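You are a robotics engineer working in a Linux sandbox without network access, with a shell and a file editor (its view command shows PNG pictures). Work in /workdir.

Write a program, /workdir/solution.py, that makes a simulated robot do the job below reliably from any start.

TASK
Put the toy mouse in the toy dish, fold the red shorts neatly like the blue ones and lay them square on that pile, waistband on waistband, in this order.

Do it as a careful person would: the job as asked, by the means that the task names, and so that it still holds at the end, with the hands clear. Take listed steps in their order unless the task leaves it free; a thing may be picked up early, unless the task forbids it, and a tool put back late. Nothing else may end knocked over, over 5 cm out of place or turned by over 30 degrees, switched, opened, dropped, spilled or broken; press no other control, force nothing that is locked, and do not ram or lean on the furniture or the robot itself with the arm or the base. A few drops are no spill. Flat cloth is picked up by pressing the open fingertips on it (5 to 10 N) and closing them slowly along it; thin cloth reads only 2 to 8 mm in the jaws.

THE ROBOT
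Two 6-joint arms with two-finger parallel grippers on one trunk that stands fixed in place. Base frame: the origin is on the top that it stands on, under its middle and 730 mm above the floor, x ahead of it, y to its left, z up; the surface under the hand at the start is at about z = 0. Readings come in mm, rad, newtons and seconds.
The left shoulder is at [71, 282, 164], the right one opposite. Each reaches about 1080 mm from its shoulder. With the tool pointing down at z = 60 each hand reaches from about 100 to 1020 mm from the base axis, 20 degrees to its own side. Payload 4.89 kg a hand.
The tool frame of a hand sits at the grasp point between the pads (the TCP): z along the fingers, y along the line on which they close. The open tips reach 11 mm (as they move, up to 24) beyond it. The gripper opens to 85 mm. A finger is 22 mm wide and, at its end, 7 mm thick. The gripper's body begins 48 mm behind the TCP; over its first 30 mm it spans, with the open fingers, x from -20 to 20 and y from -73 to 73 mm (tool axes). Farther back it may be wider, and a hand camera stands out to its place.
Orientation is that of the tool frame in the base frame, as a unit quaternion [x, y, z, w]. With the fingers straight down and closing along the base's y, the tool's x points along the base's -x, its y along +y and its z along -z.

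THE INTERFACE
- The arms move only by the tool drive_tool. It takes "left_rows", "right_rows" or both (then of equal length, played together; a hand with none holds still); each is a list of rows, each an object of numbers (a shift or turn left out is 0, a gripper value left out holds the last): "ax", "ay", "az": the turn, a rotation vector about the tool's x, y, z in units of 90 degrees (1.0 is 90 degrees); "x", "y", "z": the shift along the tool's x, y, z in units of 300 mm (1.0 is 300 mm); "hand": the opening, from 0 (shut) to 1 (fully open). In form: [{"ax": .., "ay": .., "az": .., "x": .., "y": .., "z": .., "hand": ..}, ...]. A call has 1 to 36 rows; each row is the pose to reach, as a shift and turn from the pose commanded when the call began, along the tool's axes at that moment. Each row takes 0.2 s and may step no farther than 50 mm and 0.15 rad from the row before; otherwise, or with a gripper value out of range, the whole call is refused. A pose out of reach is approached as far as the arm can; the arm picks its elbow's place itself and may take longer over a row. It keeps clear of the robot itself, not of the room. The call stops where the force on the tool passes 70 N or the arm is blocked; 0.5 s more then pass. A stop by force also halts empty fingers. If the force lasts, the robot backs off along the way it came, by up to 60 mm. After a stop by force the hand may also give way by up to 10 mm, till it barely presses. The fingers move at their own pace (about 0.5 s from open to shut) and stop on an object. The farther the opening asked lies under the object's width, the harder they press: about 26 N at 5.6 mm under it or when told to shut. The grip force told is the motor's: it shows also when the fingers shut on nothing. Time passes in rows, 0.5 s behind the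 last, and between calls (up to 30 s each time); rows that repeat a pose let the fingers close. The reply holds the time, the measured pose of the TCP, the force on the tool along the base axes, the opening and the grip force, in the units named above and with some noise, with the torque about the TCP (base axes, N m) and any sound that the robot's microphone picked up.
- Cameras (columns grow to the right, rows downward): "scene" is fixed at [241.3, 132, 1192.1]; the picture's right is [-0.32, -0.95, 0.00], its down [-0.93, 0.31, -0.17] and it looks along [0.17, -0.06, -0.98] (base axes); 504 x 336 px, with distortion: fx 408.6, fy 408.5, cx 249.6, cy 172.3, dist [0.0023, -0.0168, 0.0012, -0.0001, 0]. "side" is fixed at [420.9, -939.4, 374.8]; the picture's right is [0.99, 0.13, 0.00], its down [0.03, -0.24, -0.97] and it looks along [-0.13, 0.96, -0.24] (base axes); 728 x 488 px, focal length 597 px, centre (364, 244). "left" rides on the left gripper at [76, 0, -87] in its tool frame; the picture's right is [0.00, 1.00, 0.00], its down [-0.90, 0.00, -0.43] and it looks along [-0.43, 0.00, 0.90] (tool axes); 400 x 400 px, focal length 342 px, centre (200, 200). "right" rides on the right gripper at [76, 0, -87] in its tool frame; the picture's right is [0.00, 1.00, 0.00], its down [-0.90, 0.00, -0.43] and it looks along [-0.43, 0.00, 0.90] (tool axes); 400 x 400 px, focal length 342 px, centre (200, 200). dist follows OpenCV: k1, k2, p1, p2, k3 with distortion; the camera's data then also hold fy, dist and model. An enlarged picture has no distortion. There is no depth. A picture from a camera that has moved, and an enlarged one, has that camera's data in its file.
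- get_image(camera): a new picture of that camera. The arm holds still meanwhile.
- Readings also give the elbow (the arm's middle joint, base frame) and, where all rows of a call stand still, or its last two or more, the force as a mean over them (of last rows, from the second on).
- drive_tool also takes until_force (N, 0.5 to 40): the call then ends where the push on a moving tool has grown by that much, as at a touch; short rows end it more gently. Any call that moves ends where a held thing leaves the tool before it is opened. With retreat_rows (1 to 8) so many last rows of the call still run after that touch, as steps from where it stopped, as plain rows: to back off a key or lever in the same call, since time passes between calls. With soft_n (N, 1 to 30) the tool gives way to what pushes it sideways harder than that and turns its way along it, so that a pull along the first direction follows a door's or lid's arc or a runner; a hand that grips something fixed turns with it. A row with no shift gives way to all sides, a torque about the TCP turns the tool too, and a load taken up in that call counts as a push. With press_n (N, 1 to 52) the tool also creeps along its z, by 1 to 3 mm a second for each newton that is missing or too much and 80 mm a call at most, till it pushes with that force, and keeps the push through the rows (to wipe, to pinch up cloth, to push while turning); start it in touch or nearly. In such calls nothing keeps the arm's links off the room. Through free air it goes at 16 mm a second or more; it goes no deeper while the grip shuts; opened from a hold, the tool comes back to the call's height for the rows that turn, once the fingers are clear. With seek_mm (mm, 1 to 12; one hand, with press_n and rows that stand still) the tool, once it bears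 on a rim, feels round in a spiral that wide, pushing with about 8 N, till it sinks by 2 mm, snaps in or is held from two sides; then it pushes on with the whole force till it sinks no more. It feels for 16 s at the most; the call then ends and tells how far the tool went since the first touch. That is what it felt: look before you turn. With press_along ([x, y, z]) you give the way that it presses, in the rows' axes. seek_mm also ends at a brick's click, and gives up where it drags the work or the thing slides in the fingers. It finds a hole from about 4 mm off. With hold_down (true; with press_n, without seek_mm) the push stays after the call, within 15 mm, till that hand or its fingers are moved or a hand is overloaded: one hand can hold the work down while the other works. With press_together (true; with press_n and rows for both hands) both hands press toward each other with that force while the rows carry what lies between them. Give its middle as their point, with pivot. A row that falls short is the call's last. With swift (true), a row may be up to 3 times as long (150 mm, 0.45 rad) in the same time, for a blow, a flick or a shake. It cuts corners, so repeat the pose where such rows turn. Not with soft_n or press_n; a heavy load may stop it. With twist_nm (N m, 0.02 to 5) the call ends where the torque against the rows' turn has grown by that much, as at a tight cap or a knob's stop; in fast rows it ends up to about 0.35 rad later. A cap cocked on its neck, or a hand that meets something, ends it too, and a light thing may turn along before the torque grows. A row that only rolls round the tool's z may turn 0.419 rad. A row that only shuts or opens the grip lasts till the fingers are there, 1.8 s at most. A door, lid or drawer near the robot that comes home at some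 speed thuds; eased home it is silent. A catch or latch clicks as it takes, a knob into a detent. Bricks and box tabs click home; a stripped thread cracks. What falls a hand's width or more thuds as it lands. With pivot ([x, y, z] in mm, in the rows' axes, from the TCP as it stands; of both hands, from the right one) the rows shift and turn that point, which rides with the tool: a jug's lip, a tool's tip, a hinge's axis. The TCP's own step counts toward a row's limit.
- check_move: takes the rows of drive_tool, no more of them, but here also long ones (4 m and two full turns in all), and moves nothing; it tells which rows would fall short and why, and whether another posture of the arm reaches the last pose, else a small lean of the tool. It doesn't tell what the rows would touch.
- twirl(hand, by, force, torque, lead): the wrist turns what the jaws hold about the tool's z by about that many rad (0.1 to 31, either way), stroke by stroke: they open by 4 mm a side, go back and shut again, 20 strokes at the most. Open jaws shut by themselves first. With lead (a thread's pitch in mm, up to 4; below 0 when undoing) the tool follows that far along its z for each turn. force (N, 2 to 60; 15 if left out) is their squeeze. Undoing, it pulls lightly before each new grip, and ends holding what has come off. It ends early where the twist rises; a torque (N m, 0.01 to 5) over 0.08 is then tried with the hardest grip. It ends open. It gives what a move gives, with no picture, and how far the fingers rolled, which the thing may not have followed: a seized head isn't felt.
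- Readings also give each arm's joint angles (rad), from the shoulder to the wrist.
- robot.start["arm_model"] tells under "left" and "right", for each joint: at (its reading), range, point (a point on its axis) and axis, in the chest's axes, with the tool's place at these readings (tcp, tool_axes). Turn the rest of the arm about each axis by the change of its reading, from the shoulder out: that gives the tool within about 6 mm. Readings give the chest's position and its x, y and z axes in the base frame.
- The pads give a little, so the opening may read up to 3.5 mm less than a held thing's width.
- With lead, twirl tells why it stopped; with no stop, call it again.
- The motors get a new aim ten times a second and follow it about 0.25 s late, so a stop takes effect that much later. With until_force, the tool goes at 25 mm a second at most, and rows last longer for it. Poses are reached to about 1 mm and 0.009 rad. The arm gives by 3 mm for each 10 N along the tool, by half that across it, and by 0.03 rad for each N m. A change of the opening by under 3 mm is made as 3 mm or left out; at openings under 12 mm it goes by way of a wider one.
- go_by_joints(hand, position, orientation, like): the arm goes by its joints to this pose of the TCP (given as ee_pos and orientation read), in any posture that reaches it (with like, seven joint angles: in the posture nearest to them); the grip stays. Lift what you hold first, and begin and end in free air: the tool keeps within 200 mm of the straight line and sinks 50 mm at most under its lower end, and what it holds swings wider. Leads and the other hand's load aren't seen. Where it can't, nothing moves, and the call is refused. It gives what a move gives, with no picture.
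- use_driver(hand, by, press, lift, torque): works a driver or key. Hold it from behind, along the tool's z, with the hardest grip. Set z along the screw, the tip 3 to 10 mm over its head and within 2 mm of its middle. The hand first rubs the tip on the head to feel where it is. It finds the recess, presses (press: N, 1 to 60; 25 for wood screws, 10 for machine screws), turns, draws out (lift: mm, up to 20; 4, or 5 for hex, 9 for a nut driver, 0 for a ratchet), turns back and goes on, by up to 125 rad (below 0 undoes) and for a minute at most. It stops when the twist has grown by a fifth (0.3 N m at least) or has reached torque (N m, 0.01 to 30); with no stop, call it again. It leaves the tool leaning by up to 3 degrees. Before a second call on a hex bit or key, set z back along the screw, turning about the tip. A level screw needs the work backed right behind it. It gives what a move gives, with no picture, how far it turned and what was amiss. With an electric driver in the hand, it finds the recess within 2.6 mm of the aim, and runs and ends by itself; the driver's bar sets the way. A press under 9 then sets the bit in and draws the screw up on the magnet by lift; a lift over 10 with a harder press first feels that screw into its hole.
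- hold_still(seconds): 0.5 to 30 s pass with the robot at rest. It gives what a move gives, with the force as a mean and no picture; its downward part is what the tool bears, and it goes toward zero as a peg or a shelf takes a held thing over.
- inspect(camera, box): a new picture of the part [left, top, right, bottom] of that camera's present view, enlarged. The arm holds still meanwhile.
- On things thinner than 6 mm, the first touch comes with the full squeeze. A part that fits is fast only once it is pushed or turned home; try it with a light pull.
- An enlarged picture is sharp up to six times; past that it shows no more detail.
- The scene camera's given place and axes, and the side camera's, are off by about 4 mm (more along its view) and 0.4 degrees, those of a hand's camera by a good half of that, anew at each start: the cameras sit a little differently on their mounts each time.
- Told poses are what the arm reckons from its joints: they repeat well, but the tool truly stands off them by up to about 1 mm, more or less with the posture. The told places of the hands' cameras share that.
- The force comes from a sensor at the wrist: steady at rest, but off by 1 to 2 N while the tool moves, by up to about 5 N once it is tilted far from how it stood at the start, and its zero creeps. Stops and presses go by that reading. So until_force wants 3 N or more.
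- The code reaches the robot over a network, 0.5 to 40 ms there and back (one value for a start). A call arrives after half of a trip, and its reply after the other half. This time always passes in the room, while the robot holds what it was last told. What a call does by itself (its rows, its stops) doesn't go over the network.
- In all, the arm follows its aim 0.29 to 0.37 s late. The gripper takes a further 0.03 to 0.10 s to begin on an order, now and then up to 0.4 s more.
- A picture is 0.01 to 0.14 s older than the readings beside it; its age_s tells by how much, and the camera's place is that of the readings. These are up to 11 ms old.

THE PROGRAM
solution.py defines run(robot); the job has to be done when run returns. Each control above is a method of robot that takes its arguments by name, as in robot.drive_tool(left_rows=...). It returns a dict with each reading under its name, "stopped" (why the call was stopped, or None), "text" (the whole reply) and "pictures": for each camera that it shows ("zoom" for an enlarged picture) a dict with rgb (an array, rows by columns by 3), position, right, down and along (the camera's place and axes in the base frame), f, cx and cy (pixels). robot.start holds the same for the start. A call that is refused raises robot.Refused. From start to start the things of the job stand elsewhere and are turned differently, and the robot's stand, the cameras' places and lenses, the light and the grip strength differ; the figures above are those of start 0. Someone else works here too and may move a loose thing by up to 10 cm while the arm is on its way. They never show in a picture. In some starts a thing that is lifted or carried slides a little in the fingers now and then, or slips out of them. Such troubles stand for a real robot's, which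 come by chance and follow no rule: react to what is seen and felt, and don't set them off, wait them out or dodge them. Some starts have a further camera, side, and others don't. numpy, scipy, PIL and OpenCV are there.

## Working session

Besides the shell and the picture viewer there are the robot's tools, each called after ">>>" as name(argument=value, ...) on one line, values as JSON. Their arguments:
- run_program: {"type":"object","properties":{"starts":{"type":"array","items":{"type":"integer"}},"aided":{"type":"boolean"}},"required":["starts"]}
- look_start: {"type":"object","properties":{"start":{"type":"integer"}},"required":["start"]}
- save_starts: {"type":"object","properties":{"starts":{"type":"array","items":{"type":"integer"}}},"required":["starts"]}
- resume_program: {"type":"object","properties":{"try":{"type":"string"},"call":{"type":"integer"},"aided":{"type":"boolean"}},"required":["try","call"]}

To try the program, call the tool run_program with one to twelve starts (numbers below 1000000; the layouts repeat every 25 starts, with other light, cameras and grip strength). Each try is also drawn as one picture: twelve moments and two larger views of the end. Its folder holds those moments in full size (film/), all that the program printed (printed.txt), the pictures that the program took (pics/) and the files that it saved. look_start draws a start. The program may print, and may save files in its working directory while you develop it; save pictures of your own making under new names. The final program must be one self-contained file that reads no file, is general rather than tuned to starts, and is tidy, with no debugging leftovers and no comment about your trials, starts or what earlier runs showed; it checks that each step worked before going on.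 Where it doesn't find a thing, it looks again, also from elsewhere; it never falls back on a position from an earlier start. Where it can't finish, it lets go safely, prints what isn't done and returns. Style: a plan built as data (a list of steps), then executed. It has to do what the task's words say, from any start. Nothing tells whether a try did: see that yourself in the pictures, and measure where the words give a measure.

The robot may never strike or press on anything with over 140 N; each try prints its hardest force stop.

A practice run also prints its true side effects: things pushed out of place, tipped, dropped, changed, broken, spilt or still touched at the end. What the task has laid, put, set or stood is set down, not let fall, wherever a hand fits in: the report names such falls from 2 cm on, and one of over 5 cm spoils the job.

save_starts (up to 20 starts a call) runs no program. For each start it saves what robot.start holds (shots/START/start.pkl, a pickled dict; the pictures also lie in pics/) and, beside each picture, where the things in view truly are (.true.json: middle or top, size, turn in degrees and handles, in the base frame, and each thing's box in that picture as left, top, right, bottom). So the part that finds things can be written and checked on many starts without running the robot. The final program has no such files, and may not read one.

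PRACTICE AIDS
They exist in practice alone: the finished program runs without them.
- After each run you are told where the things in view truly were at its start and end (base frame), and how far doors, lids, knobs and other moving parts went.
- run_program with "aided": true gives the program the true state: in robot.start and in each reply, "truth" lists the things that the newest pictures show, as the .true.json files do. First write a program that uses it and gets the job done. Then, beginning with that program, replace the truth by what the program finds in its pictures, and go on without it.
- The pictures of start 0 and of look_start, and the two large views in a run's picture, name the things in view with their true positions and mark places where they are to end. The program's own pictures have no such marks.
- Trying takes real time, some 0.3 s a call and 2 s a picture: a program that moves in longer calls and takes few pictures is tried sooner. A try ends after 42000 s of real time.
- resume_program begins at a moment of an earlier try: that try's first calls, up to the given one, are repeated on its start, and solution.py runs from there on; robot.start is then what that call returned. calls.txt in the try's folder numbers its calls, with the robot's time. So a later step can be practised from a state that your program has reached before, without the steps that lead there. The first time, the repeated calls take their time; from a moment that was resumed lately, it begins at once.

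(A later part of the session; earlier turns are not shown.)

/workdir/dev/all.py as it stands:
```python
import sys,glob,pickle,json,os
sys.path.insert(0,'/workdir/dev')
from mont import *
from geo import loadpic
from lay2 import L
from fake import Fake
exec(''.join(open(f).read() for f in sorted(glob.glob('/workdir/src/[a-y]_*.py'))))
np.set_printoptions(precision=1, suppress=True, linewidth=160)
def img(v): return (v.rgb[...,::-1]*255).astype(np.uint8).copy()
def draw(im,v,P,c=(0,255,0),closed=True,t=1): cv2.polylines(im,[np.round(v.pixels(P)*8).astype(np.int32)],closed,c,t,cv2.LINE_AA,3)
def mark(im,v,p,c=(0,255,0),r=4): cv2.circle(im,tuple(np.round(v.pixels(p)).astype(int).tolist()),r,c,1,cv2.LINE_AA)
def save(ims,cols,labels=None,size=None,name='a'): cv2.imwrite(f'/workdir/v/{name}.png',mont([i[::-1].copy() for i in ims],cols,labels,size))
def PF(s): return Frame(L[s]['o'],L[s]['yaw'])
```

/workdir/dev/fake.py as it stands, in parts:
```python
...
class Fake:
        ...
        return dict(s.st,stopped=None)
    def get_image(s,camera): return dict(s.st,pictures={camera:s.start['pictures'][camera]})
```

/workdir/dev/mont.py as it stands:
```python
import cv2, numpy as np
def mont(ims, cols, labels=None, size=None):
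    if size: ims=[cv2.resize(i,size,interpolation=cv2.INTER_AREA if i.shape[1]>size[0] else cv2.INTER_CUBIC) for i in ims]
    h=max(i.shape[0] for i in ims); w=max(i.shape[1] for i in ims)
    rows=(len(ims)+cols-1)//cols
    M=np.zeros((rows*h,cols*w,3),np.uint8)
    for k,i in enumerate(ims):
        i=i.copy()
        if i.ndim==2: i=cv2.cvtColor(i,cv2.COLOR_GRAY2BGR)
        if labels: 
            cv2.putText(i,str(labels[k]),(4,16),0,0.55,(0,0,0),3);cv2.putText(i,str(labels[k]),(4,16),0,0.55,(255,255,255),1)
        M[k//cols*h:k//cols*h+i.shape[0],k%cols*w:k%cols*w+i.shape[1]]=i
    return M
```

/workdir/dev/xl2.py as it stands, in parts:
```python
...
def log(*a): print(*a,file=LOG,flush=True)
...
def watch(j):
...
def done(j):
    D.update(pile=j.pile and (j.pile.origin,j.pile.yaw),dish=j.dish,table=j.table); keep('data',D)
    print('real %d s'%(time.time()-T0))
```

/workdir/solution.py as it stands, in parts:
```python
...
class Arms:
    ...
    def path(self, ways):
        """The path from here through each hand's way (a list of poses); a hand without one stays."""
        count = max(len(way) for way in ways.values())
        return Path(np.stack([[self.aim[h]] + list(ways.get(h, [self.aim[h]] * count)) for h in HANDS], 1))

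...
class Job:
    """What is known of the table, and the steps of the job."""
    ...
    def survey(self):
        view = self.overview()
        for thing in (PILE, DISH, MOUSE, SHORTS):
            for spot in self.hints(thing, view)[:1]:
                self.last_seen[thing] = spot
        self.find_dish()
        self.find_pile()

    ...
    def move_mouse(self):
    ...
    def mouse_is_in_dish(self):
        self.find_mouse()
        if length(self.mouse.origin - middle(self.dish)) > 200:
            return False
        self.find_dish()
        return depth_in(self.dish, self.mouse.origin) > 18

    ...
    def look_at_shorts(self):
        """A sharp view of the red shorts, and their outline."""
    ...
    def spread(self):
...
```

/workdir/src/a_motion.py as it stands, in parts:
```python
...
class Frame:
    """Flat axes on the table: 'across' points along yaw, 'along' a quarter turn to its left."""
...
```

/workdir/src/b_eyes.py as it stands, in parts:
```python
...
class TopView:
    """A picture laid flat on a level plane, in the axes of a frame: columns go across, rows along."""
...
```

>>> run_program(starts=[0,1,2,5,8,9,12,15,18,20], aided=true)

```text
start 0: the program crashed; ended at 0 s after 1 calls; force stops 0; side effects: none; picture: runs/025_start0/film.png
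truly, at the start (base frame, mm): toy mouse middle [810.0, 319.0, 45.0], turned 82.0 degrees; toy dish top [243.0, -255.0, 4.0], turned 23.0 degrees; red shorts middle [377.0, 170.0, 34.0], its own corners (two of the hem, then the upper outer ends) [[398.0, 128.0, 1.0], [492.0, 218.0, 1.0], [425.0, 297.0, 5.0], [295.0, 224.0, 2.0]], the middle of its top edge [422.0, 234.0, 1.0], 18% lying open
truly, at the end (base frame, mm): toy mouse middle [810.0, 319.0, 45.0], turned 82.0 degrees; toy dish top [243.0, -255.0, 4.0], turned 23.0 degrees; red shorts middle [377.0, 170.0, 34.0], its own corners (two of the hem, then the upper outer ends) [[398.0, 128.0, 1.0], [492.0, 218.0, 1.0], [425.0, 297.0, 5.0], [295.0, 224.0, 2.0]], the middle of its top edge [422.0, 234.0, 1.0], 18% lying open
real 0 s
Traceback (most recent call last):
  File "solution.py", line 1126, in run
    j.survey();
    ~~~~~~~~^^
  File "solution.py", line 894, in survey
    view = self.overview()
  File "solution.py", line 853, in overview
    view = TopView(self.eyes.picture("scene"), Frame((450, 100), 0), 900, 10.0, 3.0)
                   ~~~~~~~~~~~~~~~~~^^^^^^^^^
  File "solution.py", line 1113, in wrapped
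    p=fn(*args); f=sys._getframe(1); names=[]
  File "solution.py", line 397, in picture
    picture = dict(self.arms.note(self.arms.robot.get_image(camera=camera))["pictures"][camera])
                   ~~~~~~~~~~~~~~^^^^^^^^^^^^^^^^^^^^^^^^^^^^^^^^^^^^^^^^^^
  File "solution.py", line 1108, in noted
    log(n[0],'t%.1f(%d)'%(r['time_s'],time.time()-T0),'<'.join(names[:3]),r.get('stopped') or '',*[f"| {h[0]} {a.measured(h).round().astype(int).tolist()} F{a.force(h)} o{a.opening(h)}" for h in HANDS])
                          ~^^^^^^^^^^
KeyError: 'time_s'

start 1: the program crashed; ended at 0 s after 1 calls; force stops 0; side effects: none; picture: runs/025_start1/film.png
truly, at the start (base frame, mm): toy mouse middle [751.0, 363.0, 45.0], turned 87.0 degrees; toy dish top [285.0, -269.0, 4.0], turned 5.0 degrees; red shorts middle [343.0, 192.0, 34.0], its own corners (two of the hem, then the upper outer ends) [[355.0, 147.0, 1.0], [466.0, 216.0, 1.0], [416.0, 307.0, 5.0], [273.0, 261.0, 2.0]], the middle of its top edge [400.0, 245.0, 1.0], 18% lying open; folded blue shorts middle [719.0, 388.0, 24.0], turned -37.0 degrees; folded blue shorts middle [716.0, 370.0, 8.0], turned -40.0 degrees
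truly, at the end (base frame, mm): toy mouse middle [751.0, 363.0, 45.0], turned 87.0 degrees; toy dish top [285.0, -269.0, 4.0], turned 5.0 degrees; red shorts middle [343.0, 192.0, 34.0], its own corners (two of the hem, then the upper outer ends) [[355.0, 147.0, 1.0], [466.0, 216.0, 1.0], [416.0, 307.0, 5.0], [273.0, 261.0, 2.0]], the middle of its top edge [400.0, 245.0, 1.0], 18% lying open; folded blue shorts middle [719.0, 388.0, 24.0], turned -37.0 degrees; folded blue shorts middle [716.0, 370.0, 8.0], turned -40.0 degrees
real 0 s
Traceback (most recent call last):
  File "solution.py", line 1126, in run
    j.survey();
    ~~~~~~~~^^
  File "solution.py", line 894, in survey
    view = self.overview()
  File "solution.py", line 853, in overview
    view = TopView(self.eyes.picture("scene"), Frame((450, 100), 0), 900, 10.0, 3.0)
                   ~~~~~~~~~~~~~~~~~^^^^^^^^^
  File "solution.py", line 1113, in wrapped
    p=fn(*args); f=sys._getframe(1); names=[]
  File "solution.py", line 397, in picture
    picture = dict(self.arms.note(self.arms.robot.get_image(camera=camera))["pictures"][camera])
                   ~~~~~~~~~~~~~~^^^^^^^^^^^^^^^^^^^^^^^^^^^^^^^^^^^^^^^^^^
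  File "solution.py", line 1108, in noted
    log(n[0],'t%.1f(%d)'%(r['time_s'],time.time()-T0),'<'.join(names[:3]),r.get('stopped') or '',*[f"| {h[0]} {a.measured(h).round().astype(int).tolist()} F{a.force(h)} o{a.opening(h)}" for h in HANDS])
                          ~^^^^^^^^^^
KeyError: 'time_s'

start 2: the program crashed; ended at 0 s after 1 calls; force stops 0; side effects: none; picture: runs/025_start2/film.png
truly, at the start (base frame, mm): toy mouse middle [659.0, 310.0, 45.0], turned 81.0 degrees; toy dish top [103.0, -188.0, 4.0], turned 58.0 degrees; red shorts middle [276.0, 151.0, 34.0], its own corners (two of the hem, then the upper outer ends) [[299.0, 111.0, 1.0], [388.0, 206.0, 1.0], [316.0, 281.0, 5.0], [191.0, 199.0, 2.0]], the middle of its top edge [317.0, 217.0, 1.0], 18% lying open; folded blue shorts middle [630.0, 338.0, 24.0], turned -43.0 degrees; folded blue shorts middle [627.0, 316.0, 8.0], turned -45.0 degrees
truly, at the end (base frame, mm): toy mouse middle [659.0, 310.0, 45.0], turned 81.0 degrees; toy dish top [103.0, -188.0, 4.0], turned 58.0 degrees; red shorts middle [276.0, 151.0, 34.0], its own corners (two of the hem, then the upper outer ends) [[299.0, 111.0, 1.0], [388.0, 206.0, 1.0], [316.0, 281.0, 5.0], [191.0, 199.0, 2.0]], the middle of its top edge [317.0, 217.0, 1.0], 18% lying open; folded blue shorts middle [630.0, 338.0, 24.0], turned -43.0 degrees; folded blue shorts middle [627.0, 316.0, 8.0], turned -45.0 degrees
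real 0 s
Traceback (most recent call last):
  File "solution.py", line 1126, in run
    j.survey();
    ~~~~~~~~^^
  File "solution.py", line 894, in survey
    view = self.overview()
  File "solution.py", line 853, in overview
    view = TopView(self.eyes.picture("scene"), Frame((450, 100), 0), 900, 10.0, 3.0)
                   ~~~~~~~~~~~~~~~~~^^^^^^^^^
  File "solution.py", line 1113, in wrapped
    p=fn(*args); f=sys._getframe(1); names=[]
  File "solution.py", line 397, in picture
    picture = dict(self.arms.note(self.arms.robot.get_image(camera=camera))["pictures"][camera])
                   ~~~~~~~~~~~~~~^^^^^^^^^^^^^^^^^^^^^^^^^^^^^^^^^^^^^^^^^^
  File "solution.py", line 1108, in noted
    log(n[0],'t%.1f(%d)'%(r['time_s'],time.time()-T0),'<'.join(names[:3]),r.get('stopped') or '',*[f"| {h[0]} {a.measured(h).round().astype(int).tolist()} F{a.force(h)} o{a.opening(h)}" for h in HANDS])
                          ~^^^^^^^^^^
KeyError: 'time_s'

start 5: the program crashed; ended at 0 s after 1 calls; force stops 0; side effects: none; picture: runs/025_start5/film.png
truly, at the start (base frame, mm): toy mouse middle [387.0, 570.0, 45.0], turned 133.0 degrees; toy dish top [461.0, -193.0, 4.0], turned 77.0 degrees; red shorts middle [326.0, 190.0, 34.0], its own corners (two of the hem, then the upper outer ends) [[373.0, 187.0, 1.0], [344.0, 314.0, 1.0], [242.0, 297.0, 5.0], [238.0, 147.0, 2.0]], the middle of its top edge [295.0, 262.0, 1.0], 18% lying open; toy dish middle [461.0, -193.0, 15.0], turned 77.0 degrees
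truly, at the end (base frame, mm): toy mouse middle [387.0, 570.0, 45.0], turned 133.0 degrees; toy dish top [461.0, -193.0, 4.0], turned 77.0 degrees; red shorts middle [326.0, 190.0, 34.0], its own corners (two of the hem, then the upper outer ends) [[373.0, 187.0, 1.0], [344.0, 314.0, 1.0], [242.0, 297.0, 5.0], [238.0, 147.0, 2.0]], the middle of its top edge [295.0, 262.0, 1.0], 18% lying open; toy dish middle [461.0, -193.0, 15.0], turned 77.0 degrees
real 0 s
Traceback (most recent call last):
  File "solution.py", line 1126, in run
    j.survey();
    ~~~~~~~~^^
  File "solution.py", line 894, in survey
    view = self.overview()
  File "solution.py", line 853, in overview
    view = TopView(self.eyes.picture("scene"), Frame((450, 100), 0), 900, 10.0, 3.0)
                   ~~~~~~~~~~~~~~~~~^^^^^^^^^
  File "solution.py", line 1113, in wrapped
    p=fn(*args); f=sys._getframe(1); names=[]
  File "solution.py", line 397, in picture
    picture = dict(self.arms.note(self.arms.robot.get_image(camera=camera))["pictures"][camera])
                   ~~~~~~~~~~~~~~^^^^^^^^^^^^^^^^^^^^^^^^^^^^^^^^^^^^^^^^^^
  File "solution.py", line 1108, in noted
    log(n[0],'t%.1f(%d)'%(r['time_s'],time.time()-T0),'<'.join(names[:3]),r.get('stopped') or '',*[f"| {h[0]} {a.measured(h).round().astype(int).tolist()} F{a.force(h)} o{a.opening(h)}" for h in HANDS])
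                          ~^^^^^^^^^^
KeyError: 'time_s'

start 8: the program crashed; ended at 0 s after 1 calls; force stops 0; side effects: none; picture: runs/025_start8/film.png
truly, at the start (base frame, mm): toy mouse middle [566.0, 360.0, 45.0], turned 133.0 degrees; toy dish top [662.0, -345.0, 4.0], turned 123.0 degrees; red shorts middle [354.0, -32.0, 34.0], its own corners (two of the hem, then the upper outer ends) [[396.0, -51.0, 1.0], [414.0, 78.0, 1.0], [312.0, 98.0, 5.0], [256.0, -41.0, 2.0]], the middle of its top edge [349.0, 46.0, 1.0], 18% lying open; toy dish middle [662.0, -345.0, 15.0], turned 123.0 degrees; folded blue shorts middle [526.0, 355.0, 24.0], turned 9.0 degrees; folded blue shorts middle [536.0, 339.0, 8.0], turned 6.0 degrees
truly, at the end (base frame, mm): toy mouse middle [566.0, 360.0, 45.0], turned 133.0 degrees; toy dish top [662.0, -345.0, 4.0], turned 123.0 degrees; red shorts middle [354.0, -32.0, 34.0], its own corners (two of the hem, then the upper outer ends) [[396.0, -51.0, 1.0], [414.0, 78.0, 1.0], [312.0, 98.0, 5.0], [256.0, -41.0, 2.0]], the middle of its top edge [349.0, 46.0, 1.0], 18% lying open; toy dish middle [662.0, -345.0, 15.0], turned 123.0 degrees; folded blue shorts middle [526.0, 355.0, 24.0], turned 9.0 degrees; folded blue shorts middle [536.0, 339.0, 8.0], turned 6.0 degrees
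real 0 s
Traceback (most recent call last):
  File "solution.py", line 1126, in run
    j.survey();
    ~~~~~~~~^^
  File "solution.py", line 894, in survey
    view = self.overview()
  File "solution.py", line 853, in overview
    view = TopView(self.eyes.picture("scene"), Frame((450, 100), 0), 900, 10.0, 3.0)
                   ~~~~~~~~~~~~~~~~~^^^^^^^^^
  File "solution.py", line 1113, in wrapped
    p=fn(*args); f=sys._getframe(1); names=[]
  File "solution.py", line 397, in picture
    picture = dict(self.arms.note(self.arms.robot.get_image(camera=camera))["pictures"][camera])
                   ~~~~~~~~~~~~~~^^^^^^^^^^^^^^^^^^^^^^^^^^^^^^^^^^^^^^^^^^
  File "solution.py", line 1108, in noted
    log(n[0],'t%.1f(%d)'%(r['time_s'],time.time()-T0),'<'.join(names[:3]),r.get('stopped') or '',*[f"| {h[0]} {a.measured(h).round().astype(int).tolist()} F{a.force(h)} o{a.opening(h)}" for h in HANDS])
                          ~^^^^^^^^^^
KeyError: 'time_s'

start 9: the program crashed; ended at 0 s after 1 calls; force stops 0; side effects: none; picture: runs/025_start9/film.png
truly, at the start (base frame, mm): toy mouse middle [423.0, 424.0, 45.0], turned 136.0 degrees; toy dish top [600.0, -395.0, 4.0], turned 109.0 degrees; red shorts middle [337.0, 25.0, 34.0], its own corners (two of the hem, then the upper outer ends) [[382.0, 12.0, 1.0], [379.0, 142.0, 1.0], [275.0, 146.0, 5.0], [242.0, 0.0, 2.0]], the middle of its top edge [320.0, 101.0, 1.0], 18% lying open; folded blue shorts middle [383.0, 417.0, 24.0], turned 12.0 degrees; folded blue shorts middle [392.0, 403.0, 8.0], turned 9.0 degrees; toy dish middle [600.0, -395.0, 15.0], turned 109.0 degrees
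truly, at the end (base frame, mm): toy mouse middle [423.0, 424.0, 45.0], turned 136.0 degrees; toy dish top [600.0, -395.0, 4.0], turned 109.0 degrees; red shorts middle [337.0, 25.0, 34.0], its own corners (two of the hem, then the upper outer ends) [[382.0, 12.0, 1.0], [379.0, 142.0, 1.0], [275.0, 146.0, 5.0], [242.0, 0.0, 2.0]], the middle of its top edge [320.0, 101.0, 1.0], 18% lying open; folded blue shorts middle [383.0, 417.0, 24.0], turned 12.0 degrees; folded blue shorts middle [392.0, 403.0, 8.0], turned 9.0 degrees; toy dish middle [600.0, -395.0, 15.0], turned 109.0 degrees
real 0 s
Traceback (most recent call last):
  File "solution.py", line 1126, in run
    j.survey();
    ~~~~~~~~^^
  File "solution.py", line 894, in survey
    view = self.overview()
  File "solution.py", line 853, in overview
    view = TopView(self.eyes.picture("scene"), Frame((450, 100), 0), 900, 10.0, 3.0)
                   ~~~~~~~~~~~~~~~~~^^^^^^^^^
  File "solution.py", line 1113, in wrapped
    p=fn(*args); f=sys._getframe(1); names=[]
  File "solution.py", line 397, in picture
    picture = dict(self.arms.note(self.arms.robot.get_image(camera=camera))["pictures"][camera])
                   ~~~~~~~~~~~~~~^^^^^^^^^^^^^^^^^^^^^^^^^^^^^^^^^^^^^^^^^^
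  File "solution.py", line 1108, in noted
    log(n[0],'t%.1f(%d)'%(r['time_s'],time.time()-T0),'<'.join(names[:3]),r.get('stopped') or '',*[f"| {h[0]} {a.measured(h).round().astype(int).tolist()} F{a.force(h)} o{a.opening(h)}" for h in HANDS])
                          ~^^^^^^^^^^
KeyError: 'time_s'

start 12: the program crashed; ended at 0 s after 1 calls; force stops 0; side effects: none; picture: runs/025_start12/film.png
truly, at the start (base frame, mm): toy mouse middle [760.0, 404.0, 45.0], turned 79.0 degrees; toy dish top [253.0, -184.0, 4.0], turned 52.0 degrees; red shorts middle [456.0, 170.0, 34.0], its own corners (two of the hem, then the upper outer ends) [[481.0, 130.0, 1.0], [566.0, 229.0, 1.0], [490.0, 301.0, 5.0], [368.0, 214.0, 2.0]], the middle of its top edge [494.0, 238.0, 1.0], 18% lying open; toy dish middle [253.0, -184.0, 15.0], turned 52.0 degrees; folded blue shorts middle [731.0, 434.0, 24.0], turned -45.0 degrees; folded blue shorts middle [728.0, 410.0, 8.0], turned -47.0 degrees
truly, at the end (base frame, mm): toy mouse middle [760.0, 404.0, 45.0], turned 79.0 degrees; toy dish top [253.0, -184.0, 4.0], turned 52.0 degrees; red shorts middle [456.0, 170.0, 34.0], its own corners (two of the hem, then the upper outer ends) [[481.0, 130.0, 1.0], [566.0, 229.0, 1.0], [490.0, 301.0, 5.0], [368.0, 214.0, 2.0]], the middle of its top edge [494.0, 238.0, 1.0], 18% lying open; toy dish middle [253.0, -184.0, 15.0], turned 52.0 degrees; folded blue shorts middle [731.0, 434.0, 24.0], turned -45.0 degrees; folded blue shorts middle [728.0, 410.0, 8.0], turned -47.0 degrees
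real 0 s
Traceback (most recent call last):
  File "solution.py", line 1126, in run
    j.survey();
    ~~~~~~~~^^
  File "solution.py", line 894, in survey
    view = self.overview()
  File "solution.py", line 853, in overview
    view = TopView(self.eyes.picture("scene"), Frame((450, 100), 0), 900, 10.0, 3.0)
                   ~~~~~~~~~~~~~~~~~^^^^^^^^^
  File "solution.py", line 1113, in wrapped
    p=fn(*args); f=sys._getframe(1); names=[]
  File "solution.py", line 397, in picture
    picture = dict(self.arms.note(self.arms.robot.get_image(camera=camera))["pictures"][camera])
                   ~~~~~~~~~~~~~~^^^^^^^^^^^^^^^^^^^^^^^^^^^^^^^^^^^^^^^^^^
  File "solution.py", line 1108, in noted
    log(n[0],'t%.1f(%d)'%(r['time_s'],time.time()-T0),'<'.join(names[:3]),r.get('stopped') or '',*[f"| {h[0]} {a.measured(h).round().astype(int).tolist()} F{a.force(h)} o{a.opening(h)}" for h in HANDS])
                          ~^^^^^^^^^^
KeyError: 'time_s'

start 15: the program crashed; ended at 0 s after 1 calls; force stops 0; side effects: none; picture: runs/025_start15/film.png
truly, at the start (base frame, mm): toy mouse middle [671.0, 369.0, 45.0], turned 82.0 degrees; toy dish top [270.0, -237.0, 4.0], turned 22.0 degrees; red shorts middle [315.0, 138.0, 34.0], its own corners (two of the hem, then the upper outer ends) [[344.0, 101.0, 1.0], [418.0, 207.0, 1.0], [337.0, 272.0, 5.0], [224.0, 174.0, 2.0]], the middle of its top edge [347.0, 209.0, 1.0], 18% lying open; folded blue shorts middle [641.0, 397.0, 24.0], turned -42.0 degrees; folded blue shorts middle [638.0, 375.0, 8.0], turned -44.0 degrees; toy dish middle [270.0, -237.0, 15.0], turned 22.0 degrees
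truly, at the end (base frame, mm): toy mouse middle [671.0, 369.0, 45.0], turned 82.0 degrees; toy dish top [270.0, -237.0, 4.0], turned 22.0 degrees; red shorts middle [315.0, 138.0, 34.0], its own corners (two of the hem, then the upper outer ends) [[344.0, 101.0, 1.0], [418.0, 207.0, 1.0], [337.0, 272.0, 5.0], [224.0, 174.0, 2.0]], the middle of its top edge [347.0, 209.0, 1.0], 18% lying open; folded blue shorts middle [641.0, 397.0, 24.0], turned -42.0 degrees; folded blue shorts middle [638.0, 375.0, 8.0], turned -44.0 degrees; toy dish middle [270.0, -237.0, 15.0], turned 22.0 degrees
real 0 s
Traceback (most recent call last):
  File "solution.py", line 1126, in run
    j.survey();
    ~~~~~~~~^^
  File "solution.py", line 894, in survey
    view = self.overview()
  File "solution.py", line 853, in overview
    view = TopView(self.eyes.picture("scene"), Frame((450, 100), 0), 900, 10.0, 3.0)
                   ~~~~~~~~~~~~~~~~~^^^^^^^^^
  File "solution.py", line 1113, in wrapped
    p=fn(*args); f=sys._getframe(1); names=[]
  File "solution.py", line 397, in picture
    picture = dict(self.arms.note(self.arms.robot.get_image(camera=camera))["pictures"][camera])
                   ~~~~~~~~~~~~~~^^^^^^^^^^^^^^^^^^^^^^^^^^^^^^^^^^^^^^^^^^
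  File "solution.py", line 1108, in noted
    log(n[0],'t%.1f(%d)'%(r['time_s'],time.time()-T0),'<'.join(names[:3]),r.get('stopped') or '',*[f"| {h[0]} {a.measured(h).round().astype(int).tolist()} F{a.force(h)} o{a.opening(h)}" for h in HANDS])
                          ~^^^^^^^^^^
KeyError: 'time_s'

start 18: the program crashed; ended at 0 s after 1 calls; force stops 0; side effects: none; picture: runs/025_start18/film.png
truly, at the start (base frame, mm): toy mouse middle [421.0, 370.0, 45.0], turned 137.0 degrees; toy dish top [570.0, -410.0, 4.0], turned 78.0 degrees; red shorts middle [310.0, -9.0, 34.0], its own corners (two of the hem, then the upper outer ends) [[355.0, -22.0, 1.0], [353.0, 108.0, 1.0], [249.0, 113.0, 5.0], [215.0, -33.0, 2.0]], the middle of its top edge [294.0, 67.0, 1.0], 18% lying open; toy dish middle [570.0, -410.0, 15.0], turned 78.0 degrees; folded blue shorts middle [381.0, 361.0, 24.0], turned 13.0 degrees; folded blue shorts middle [389.0, 347.0, 8.0], turned 10.0 degrees
truly, at the end (base frame, mm): toy mouse middle [421.0, 370.0, 45.0], turned 137.0 degrees; toy dish top [570.0, -410.0, 4.0], turned 78.0 degrees; red shorts middle [310.0, -9.0, 34.0], its own corners (two of the hem, then the upper outer ends) [[355.0, -22.0, 1.0], [353.0, 108.0, 1.0], [249.0, 113.0, 5.0], [215.0, -33.0, 2.0]], the middle of its top edge [294.0, 67.0, 1.0], 18% lying open; toy dish middle [570.0, -410.0, 15.0], turned 78.0 degrees; folded blue shorts middle [381.0, 361.0, 24.0], turned 13.0 degrees; folded blue shorts middle [389.0, 347.0, 8.0], turned 10.0 degrees
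real 0 s
Traceback (most recent call last):
  File "solution.py", line 1126, in run
    j.survey();
    ~~~~~~~~^^
  File "solution.py", line 894, in survey
    view = self.overview()
  File "solution.py", line 853, in overview
    view = TopView(self.eyes.picture("scene"), Frame((450, 100), 0), 900, 10.0, 3.0)
                   ~~~~~~~~~~~~~~~~~^^^^^^^^^
  File "solution.py", line 1113, in wrapped
    p=fn(*args); f=sys._getframe(1); names=[]
  File "solution.py", line 397, in picture
    picture = dict(self.arms.note(self.arms.robot.get_image(camera=camera))["pictures"][camera])
                   ~~~~~~~~~~~~~~^^^^^^^^^^^^^^^^^^^^^^^^^^^^^^^^^^^^^^^^^^
  File "solution.py", line 1108, in noted
    log(n[0],'t%.1f(%d)'%(r['time_s'],time.time()-T0),'<'.join(names[:3]),r.get('stopped') or '',*[f"| {h[0]} {a.measured(h).round().astype(int).tolist()} F{a.force(h)} o{a.opening(h)}" for h in HANDS])
                          ~^^^^^^^^^^
KeyError: 'time_s'

start 20: the program crashed; ended at 0 s after 1 calls; force stops 0; side effects: none; picture: runs/025_start20/film.png
truly, at the start (base frame, mm): toy mouse middle [717.0, 453.0, 45.0], turned 76.0 degrees; toy dish top [296.0, -122.0, 4.0], turned 25.0 degrees; red shorts middle [371.0, 241.0, 34.0], its own corners (two of the hem, then the upper outer ends) [[391.0, 199.0, 1.0], [487.0, 288.0, 1.0], [420.0, 368.0, 5.0], [289.0, 295.0, 2.0]], the middle of its top edge [417.0, 304.0, 1.0], 18% lying open; toy dish middle [296.0, -122.0, 15.0], turned 25.0 degrees; folded blue shorts middle [690.0, 484.0, 24.0], turned -48.0 degrees; folded blue shorts middle [682.0, 463.0, 8.0], turned -50.0 degrees
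truly, at the end (base frame, mm): toy mouse middle [717.0, 453.0, 45.0], turned 76.0 degrees; toy dish top [296.0, -122.0, 4.0], turned 25.0 degrees; red shorts middle [371.0, 241.0, 34.0], its own corners (two of the hem, then the upper outer ends) [[391.0, 199.0, 1.0], [487.0, 288.0, 1.0], [420.0, 368.0, 5.0], [289.0, 295.0, 2.0]], the middle of its top edge [417.0, 304.0, 1.0], 18% lying open; toy dish middle [296.0, -122.0, 15.0], turned 25.0 degrees; folded blue shorts middle [690.0, 484.0, 24.0], turned -48.0 degrees; folded blue shorts middle [682.0, 463.0, 8.0], turned -50.0 degrees
real 0 s
Traceback (most recent call last):
  File "solution.py", line 1126, in run
    j.survey();
    ~~~~~~~~^^
  File "solution.py", line 894, in survey
    view = self.overview()
  File "solution.py", line 853, in overview
    view = TopView(self.eyes.picture("scene"), Frame((450, 100), 0), 900, 10.0, 3.0)
                   ~~~~~~~~~~~~~~~~~^^^^^^^^^
  File "solution.py", line 1113, in wrapped
    p=fn(*args); f=sys._getframe(1); names=[]
  File "solution.py", line 397, in picture
    picture = dict(self.arms.note(self.arms.robot.get_image(camera=camera))["pictures"][camera])
                   ~~~~~~~~~~~~~~^^^^^^^^^^^^^^^^^^^^^^^^^^^^^^^^^^^^^^^^^^
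  File "solution.py", line 1108, in noted
    log(n[0],'t%.1f(%d)'%(r['time_s'],time.time()-T0),'<'.join(names[:3]),r.get('stopped') or '',*[f"| {h[0]} {a.measured(h).round().astype(int).tolist()} F{a.force(h)} o{a.opening(h)}" for h in HANDS])
                          ~^^^^^^^^^^
KeyError: 'time_s'
```

```bash
cd /workdir; sed -i "s/%(r\['time_s'\],time/%(a.readings['time_s'],time/" dev/xl2.py; cat >> dev/xl2.py <<'E'
def run(robot):
    import traceback
    j=Job(robot); watch(j)
    try: body(j,j.arms)
    except Exception as t:
        log(traceback.format_exc()); print('FAILED',repr(t)[:150],[f.name for f in traceback.extract_tb(t.__traceback__)][2:])
    done(j)
def mouse(j):
    j.survey()
    for k in range(4):
        if j.mouse_is_in_dish(): break
        try: j.move_mouse()
        except Trouble as t: print('trouble',t)
E
cat > dev/x.sh <<'E'
#!/bin/bash
cat /workdir/src/[a-y]_*.py /workdir/dev/xl2.py - > /workdir/solution.py
mkdir -p /tmp/smoke; cd /tmp/smoke; python3 -c "
import sys,runpy;sys.path.insert(0,'/workdir/dev')
from fake import Fake
runpy.run_path('/workdir/solution.py')['run'](Fake(4))" 2>&1 | tail -3 | cut -c1-300
python3 -m pyflakes /workdir/solution.py 2>/dev/null | grep -i undefined
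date
E
sed -i 's/def get_image(s,camera): return dict(s.st,pictures=/def get_image(s,camera): return dict(pictures=/' dev/fake.py
dev/x.sh <<'E'
def body(j,a):
    mouse(j)
    j.spread()
    j.look_at_shorts()
E
wc -l src/*
```

```text
FAILED Trouble('the toy dish was not found') ['mouse', 'survey', 'find_dish', 'seek']
real 2 s
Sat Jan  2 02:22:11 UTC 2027
  353 src/a_motion.py
  155 src/b_eyes.py
  142 src/c_finding.py
  162 src/d_handling.py
  271 src/e_job.py
 1083 total
```

>>> run_program(starts=[0,1,2,5,8,9,12,15], aided=true)

```text
start 0: the program ran to its end; ended at 160 s after 114 calls; force stops 0; side effects: none; picture: runs/026_start0/film.png
truly, at the start (base frame, mm): toy mouse middle [810.0, 319.0, 45.0], turned 82.0 degrees; toy dish top [243.0, -255.0, 4.0], turned 23.0 degrees; red shorts middle [377.0, 170.0, 34.0], its own corners (two of the hem, then the upper outer ends) [[398.0, 128.0, 1.0], [492.0, 218.0, 1.0], [425.0, 297.0, 5.0], [295.0, 224.0, 2.0]], the middle of its top edge [422.0, 234.0, 1.0], 18% lying open
truly, at the end (base frame, mm): toy mouse middle [244.0, -257.0, 17.0], turned 24.0 degrees; toy dish top [243.0, -255.0, 4.0], turned 23.0 degrees; red shorts middle [465.0, 99.0, 7.0], its own corners (two of the hem, then the upper outer ends) [[189.0, 137.0, 2.0], [456.0, 319.0, 1.0], [744.0, 49.0, 22.0], [472.0, -165.0, 28.0]], the middle of its top edge [603.0, -58.0, 5.0], 81% lying open
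FAILED Trouble('the red shorts was not found') ['look_at_shorts', 'seek']
real 548 s

start 1: the program ran to its end; ended at 179 s after 122 calls; force stops 0; side effects: none; picture: runs/026_start1/film.png
truly, at the start (base frame, mm): toy mouse middle [751.0, 363.0, 45.0], turned 87.0 degrees; toy dish top [285.0, -269.0, 4.0], turned 5.0 degrees; red shorts middle [343.0, 192.0, 34.0], its own corners (two of the hem, then the upper outer ends) [[355.0, 147.0, 1.0], [466.0, 216.0, 1.0], [416.0, 307.0, 5.0], [273.0, 261.0, 2.0]], the middle of its top edge [400.0, 245.0, 1.0], 18% lying open; folded blue shorts middle [719.0, 388.0, 24.0], turned -37.0 degrees; folded blue shorts middle [716.0, 370.0, 8.0], turned -40.0 degrees
truly, at the end (base frame, mm): toy mouse middle [282.0, -272.0, 17.0], turned 5.0 degrees; toy dish top [285.0, -269.0, 4.0], turned 5.0 degrees; red shorts middle [487.0, 138.0, 10.0], its own corners (two of the hem, then the upper outer ends) [[172.0, 92.0, 11.0], [445.0, 387.0, 2.0], [717.0, 129.0, 42.0], [576.0, -106.0, 19.0]], the middle of its top edge [612.0, 2.0, 12.0], 75% lying open
trouble the jaws missed the mouse
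FAILED Trouble('the red shorts was not found') ['look_at_shorts', 'seek']
real 557 s

start 2: the program ran to its end; ended at 174 s after 120 calls; force stops 0; side effects: none; picture: runs/026_start2/film.png
truly, at the start (base frame, mm): toy mouse middle [659.0, 310.0, 45.0], turned 81.0 degrees; toy dish top [103.0, -188.0, 4.0], turned 58.0 degrees; red shorts middle [276.0, 151.0, 34.0], its own corners (two of the hem, then the upper outer ends) [[299.0, 111.0, 1.0], [388.0, 206.0, 1.0], [316.0, 281.0, 5.0], [191.0, 199.0, 2.0]], the middle of its top edge [317.0, 217.0, 1.0], 18% lying open; folded blue shorts middle [630.0, 338.0, 24.0], turned -43.0 degrees; folded blue shorts middle [627.0, 316.0, 8.0], turned -45.0 degrees
truly, at the end (base frame, mm): toy mouse middle [93.0, -187.0, 17.0], turned -122.0 degrees; toy dish top [103.0, -188.0, 4.0], turned 58.0 degrees; red shorts middle [521.0, 245.0, 19.0], its own corners (two of the hem, then the upper outer ends) [[223.0, 244.0, 2.0], [469.0, 493.0, 1.0], [812.0, 238.0, 11.0], [564.0, -16.0, 20.0]], the middle of its top edge [694.0, 114.0, 11.0], 80% lying open
FAILED Trouble('the red shorts was not found') ['look_at_shorts', 'seek']
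real 593 s

start 5: the program ran to its end; ended at 111 s after 72 calls; force stops 0; side effects: none; picture: runs/026_start5/film.png
truly, at the start (base frame, mm): toy mouse middle [387.0, 570.0, 45.0], turned 133.0 degrees; toy dish top [461.0, -193.0, 4.0], turned 77.0 degrees; red shorts middle [326.0, 190.0, 34.0], its own corners (two of the hem, then the upper outer ends) [[373.0, 187.0, 1.0], [344.0, 314.0, 1.0], [242.0, 297.0, 5.0], [238.0, 147.0, 2.0]], the middle of its top edge [295.0, 262.0, 1.0], 18% lying open; toy dish middle [461.0, -193.0, 15.0], turned 77.0 degrees
truly, at the end (base frame, mm): toy mouse middle [458.0, -199.0, 17.0], turned -103.0 degrees; toy dish top [461.0, -193.0, 4.0], turned 77.0 degrees; red shorts middle [410.0, 175.0, 11.0], its own corners (two of the hem, then the upper outer ends) [[266.0, -15.0, 1.0], [322.0, 414.0, 11.0], [329.0, 240.0, 19.0], [627.0, 83.0, 22.0]], the middle of its top edge [450.0, 139.0, 30.0], 58% lying open; toy fish middle [503.0, -815.0, 13.0], turned 175.0 degrees; label feeder middle [334.0, -860.0, 40.0], turned 90.0 degrees; pate can middle [605.0, -815.0, 17.0], turned 90.0 degrees
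real 542 s

start 8: the program ran to its end; ended at 159 s after 104 calls; force stops 0; side effects: none; picture: runs/026_start8/film.png
truly, at the start (base frame, mm): toy mouse middle [566.0, 360.0, 45.0], turned 133.0 degrees; toy dish top [662.0, -345.0, 4.0], turned 123.0 degrees; red shorts middle [354.0, -32.0, 34.0], its own corners (two of the hem, then the upper outer ends) [[396.0, -51.0, 1.0], [414.0, 78.0, 1.0], [312.0, 98.0, 5.0], [256.0, -41.0, 2.0]], the middle of its top edge [349.0, 46.0, 1.0], 18% lying open; toy dish middle [662.0, -345.0, 15.0], turned 123.0 degrees; folded blue shorts middle [526.0, 355.0, 24.0], turned 9.0 degrees; folded blue shorts middle [536.0, 339.0, 8.0], turned 6.0 degrees
truly, at the end (base frame, mm): toy mouse middle [661.0, -345.0, 17.0], turned 124.0 degrees; toy dish top [662.0, -345.0, 4.0], turned 123.0 degrees; red shorts middle [430.0, -32.0, 10.0], its own corners (two of the hem, then the upper outer ends) [[245.0, -276.0, 11.0], [222.0, 111.0, 2.0], [597.0, 115.0, 40.0], [664.0, -149.0, 19.0]], the middle of its top edge [602.0, -45.0, 18.0], 76% lying open
real 547 s

start 9: the program ran to its end; ended at 123 s after 78 calls; force stops 0; side effects: none; picture: runs/026_start9/film.png
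truly, at the start (base frame, mm): toy mouse middle [423.0, 424.0, 45.0], turned 136.0 degrees; toy dish top [600.0, -395.0, 4.0], turned 109.0 degrees; red shorts middle [337.0, 25.0, 34.0], its own corners (two of the hem, then the upper outer ends) [[382.0, 12.0, 1.0], [379.0, 142.0, 1.0], [275.0, 146.0, 5.0], [242.0, 0.0, 2.0]], the middle of its top edge [320.0, 101.0, 1.0], 18% lying open; folded blue shorts middle [383.0, 417.0, 24.0], turned 12.0 degrees; folded blue shorts middle [392.0, 403.0, 8.0], turned 9.0 degrees; toy dish middle [600.0, -395.0, 15.0], turned 109.0 degrees
truly, at the end (base frame, mm): toy mouse middle [598.0, -392.0, 17.0], turned 108.0 degrees; toy dish top [600.0, -395.0, 4.0], turned 109.0 degrees; red shorts middle [415.0, -57.0, 10.0], its own corners (two of the hem, then the upper outer ends) [[268.0, -291.0, 2.0], [201.0, 70.0, 2.0], [557.0, 115.0, 42.0], [656.0, -144.0, 19.0]], the middle of its top edge [588.0, -47.0, 13.0], 75% lying open
real 550 s

start 12: the program ran to its end; ended at 163 s after 113 calls; force stops 0; side effects: none; picture: runs/026_start12/film.png
truly, at the start (base frame, mm): toy mouse middle [760.0, 404.0, 45.0], turned 79.0 degrees; toy dish top [253.0, -184.0, 4.0], turned 52.0 degrees; red shorts middle [456.0, 170.0, 34.0], its own corners (two of the hem, then the upper outer ends) [[481.0, 130.0, 1.0], [566.0, 229.0, 1.0], [490.0, 301.0, 5.0], [368.0, 214.0, 2.0]], the middle of its top edge [494.0, 238.0, 1.0], 18% lying open; toy dish middle [253.0, -184.0, 15.0], turned 52.0 degrees; folded blue shorts middle [731.0, 434.0, 24.0], turned -45.0 degrees; folded blue shorts middle [728.0, 410.0, 8.0], turned -47.0 degrees
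truly, at the end (base frame, mm): toy mouse middle [249.0, -183.0, 17.0], turned -129.0 degrees; toy dish top [253.0, -184.0, 4.0], turned 52.0 degrees; red shorts middle [478.0, 110.0, 11.0], its own corners (two of the hem, then the upper outer ends) [[243.0, 93.0, 1.0], [469.0, 361.0, 2.0], [694.0, 76.0, 41.0], [537.0, -133.0, 20.0]], the middle of its top edge [566.0, -41.0, 11.0], 73% lying open
FAILED Trouble('the red shorts was not found') ['look_at_shorts', 'seek']
real 520 s

start 15: the program ran to its end; ended at 52 s after 37 calls; force stops 0; side effects: clean shorts is still touched; picture: runs/026_start15/film.png
truly, at the start (base frame, mm): toy mouse middle [671.0, 369.0, 45.0], turned 82.0 degrees; toy dish top [270.0, -237.0, 4.0], turned 22.0 degrees; red shorts middle [315.0, 138.0, 34.0], its own corners (two of the hem, then the upper outer ends) [[344.0, 101.0, 1.0], [418.0, 207.0, 1.0], [337.0, 272.0, 5.0], [224.0, 174.0, 2.0]], the middle of its top edge [347.0, 209.0, 1.0], 18% lying open; folded blue shorts middle [641.0, 397.0, 24.0], turned -42.0 degrees; folded blue shorts middle [638.0, 375.0, 8.0], turned -44.0 degrees; toy dish middle [270.0, -237.0, 15.0], turned 22.0 degrees
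truly, at the end (base frame, mm): toy mouse middle [268.0, -239.0, 17.0], turned 22.0 degrees; toy dish top [270.0, -237.0, 4.0], turned 22.0 degrees; red shorts middle [311.0, 147.0, 31.0], its own corners (two of the hem, then the upper outer ends) [[344.0, 101.0, 1.0], [417.0, 225.0, 1.0], [336.0, 287.0, 6.0], [230.0, 160.0, 22.0]], the middle of its top edge [344.0, 221.0, 2.0], 18% lying open; folded blue shorts middle [638.0, 375.0, 8.0], turned -44.0 degrees; yarn winder leaflet middle [423.0, 336.0, -228.0], turned 45.0 degrees; folded blue shorts middle [641.0, 397.0, 24.0], turned -42.0 degrees; toy dish middle [270.0, -237.0, 15.0], turned 22.0 degrees
FAILED Trouble('the left hand has no hold of the shorts') ['spread', 'take', 'pinch', 'check']
real 195 s
```

```bash
cd /workdir; cat >> dev/all.py <<'E'
def load(run,s): return pickle.load(open(f'/workdir/runs/{run:03d}_start{s}/data.pkl','rb'))
E
cat > /tmp/t.py <<'E'
exec(open('/workdir/dev/all.py').read())
ims=[];lab=[]
for s in (0,1,2,5,8,9,12,15):
    d=load(26,s); ps=[p for p in d['pics'] if 'look_at_shorts' in p['by'] and 'spread' not in p['by']] or d['pics'][-1:]
    p=ps[0]; P=Frame(*d['pile']); t=p['truth']
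    v=TopView(p,Frame(np.array(t['centre'][:2]),P.yaw-90),400,6,1.7); im=img(v); im[~v.seen]//=2
    for q in t['own_corners']: mark(im,v,q[:2])
    mark(im,v,t['neck'][:2],(255,255,0))
    ims.append(im); lab.append(f"{s} {p['camera']} z{p['position'][2]:.0f}")
save(ims,4,lab)
E
python3 /tmp/t.py; for s in 15 5 0; do grep -E "pinch|tauten|carry|hang" runs/026_start$s/log.txt | cut -c1-175 | sed 's/<take<spread//;s/<hang_and_lay<spread//' | tail -n +3 | head -7; echo; done; for s in 1 2 8 9 12; do grep -E "tauten" runs/026_start$s/log.txt | cut -c1-200|sed 's/<hang_and_lay<spread//'; done
```

```text
35 t48.2(98) pinch  | l [281, 235, 11, 107, -23, -8] F[-4.  -0.3 10.9] o42.0 | r [231, 160, 5, 107, 19, 6] F[-0.3 -1.4  6. ] o42.3
36 t50.3(154) pinch  | l [282, 236, 13, 107, -23, -8] F[-0.4 -2.1  7.1] o13.3 | r [231, 159, 7, 107, 19, 6] F[ 0.6 -2.1  8.4] o15.1
37 t51.8(195) pinch  | l [282, 236, 36, 107, -23, -7] F[-1.   0.8  0.7] o0.0 | r [231, 159, 29, 107, 19, 6] F[ 0.3  0.1 -1.1] o8.8
    self.pincher.pinch(grips, path)
  File "solution.py", line 734, in pinch

35 t49.0(97) pinch  | l [226, 236, 11, -26, -15, -21] F[ 1.2 -3.8 10.1] o42.8 | r [248, 148, 6, 154, 10, 21] F[-0.3  0.   2.2] o41.9
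36 t50.0(122) pinch  | l [226, 237, 12, -27, -15, -21] F[ 0.8 -3.8  9.3] o42.5 | r [248, 148, 5, 154, 10, 21] F[-1.  -0.8  4. ] o41.9
37 t52.2(183) pinch  | l [226, 238, 12, -26, -16, -21] F[ 2.3 -2.6  7.1] o16.1 | r [249, 149, 7, 154, 10, 21] F[1.4 0.8 8.3] o16.4
38 t54.3(237) pinch  | l [226, 238, 35, -26, -16, -21] F[ 0.9 -1.5 -0.4] o1.9 | r [248, 149, 29, 154, 10, 21] F[0.3 0.3 0.3] o3.7
39 t59.3(326) carry  | l [181, 225, 538, 18, -5, 4] F[ 0.   0.1 -1.7] o1.9 | r [233, 66, 537, -162, -1, 1] F[ 0.   0.1 -1.5] o3.1
40 t64.4(396) tauten  | l [149, 325, 539, 18, -15, 12] F[-0.3 -0.7 -1.7] o1.9 | r [266, -33, 537, -162, -1, 1] F[ 0.2  1.  -0.9] o3.1
41 t71.3(482) hang_and_lay<spread<body  | l [443, 413, 20, 29, -4, 3] F[-1.  -1.8  1.1] o1.9 | r [627, 86, 20, -151, 0, 0] F[ 0.  -0.4  0.1] o3.1

35 t50.0(104) pinch  | l [359, 274, 10, 96, -26, -3] F[-2.5 -0.1  9.8] o42.2 | r [299, 209, 5, 96, 17, 3] F[ 0.2 -0.6  3.4] o42.2
36 t51.0(133) pinch  | l [359, 274, 11, 96, -26, -3] F[-2.2  0.2  8.6] o42.2 | r [300, 209, 5, 96, 17, 2] F[ 0.1 -0.2  5.6] o42.2
37 t53.3(202) pinch  | l [360, 274, 12, 96, -26, -3] F[ 0.1 -2.2  7.8] o13.9 | r [300, 209, 6, 96, 17, 2] F[ 1.4 -1.4  7.8] o15.5
38 t54.7(241) pinch  | l [359, 274, 34, 96, -26, -3] F[ 0.5  0.3 -2.9] o3.6 | r [300, 209, 28, 96, 17, 2] F[1.4 0.  0.5] o9.2
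39 t59.2(325) carry  | l [377, 313, 537, 134, 0, -2] F[ 0.1 -0.2 -1.6] o3.3 | r [257, 197, 536, 134, 2, 8] F[ 0.1 -0.2 -0.8] o9.2
40 t62.6(367) tauten stopped in row 14 (left hand): the force on the tool changed by as much as was asked; the commanded pose now lies on the row's line, a
41 t68.7(445) hang_and_lay<spread<body  | l [686, 16, 20, 129, 0, 0] F[-1.2  0.2 -0.1] o3.6 | r [472, -156, 21, 128, 0, 1] F[0.  0.4 0.5] o9.2

48 t77.3(358) tauten stopped in row 14 (right hand): the force on the tool changed by as much as was asked; the commanded pose now lies on the row's line, as far along as the tool 
40 t66.9(407) tauten stopped in row 15 (left hand): the force on the tool changed by as much as was asked; the commanded pose now lies on the row's line, as far along as the tool g
39 t66.3(372) tauten stopped in row 15 (left hand): the force on the tool changed by as much as was asked; the commanded pose now lies on the row's line, as far along as the tool g
40 t67.9(426) tauten stopped in row 15 (left hand): the force on the tool changed by as much as was asked; the commanded pose now lies on the row's line, as far along as the tool g
39 t62.0(330) tauten stopped in row 14 (right hand): the force on the tool changed by as much as was asked; the commanded pose now lies on the row's line, as far along as the tool 
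```

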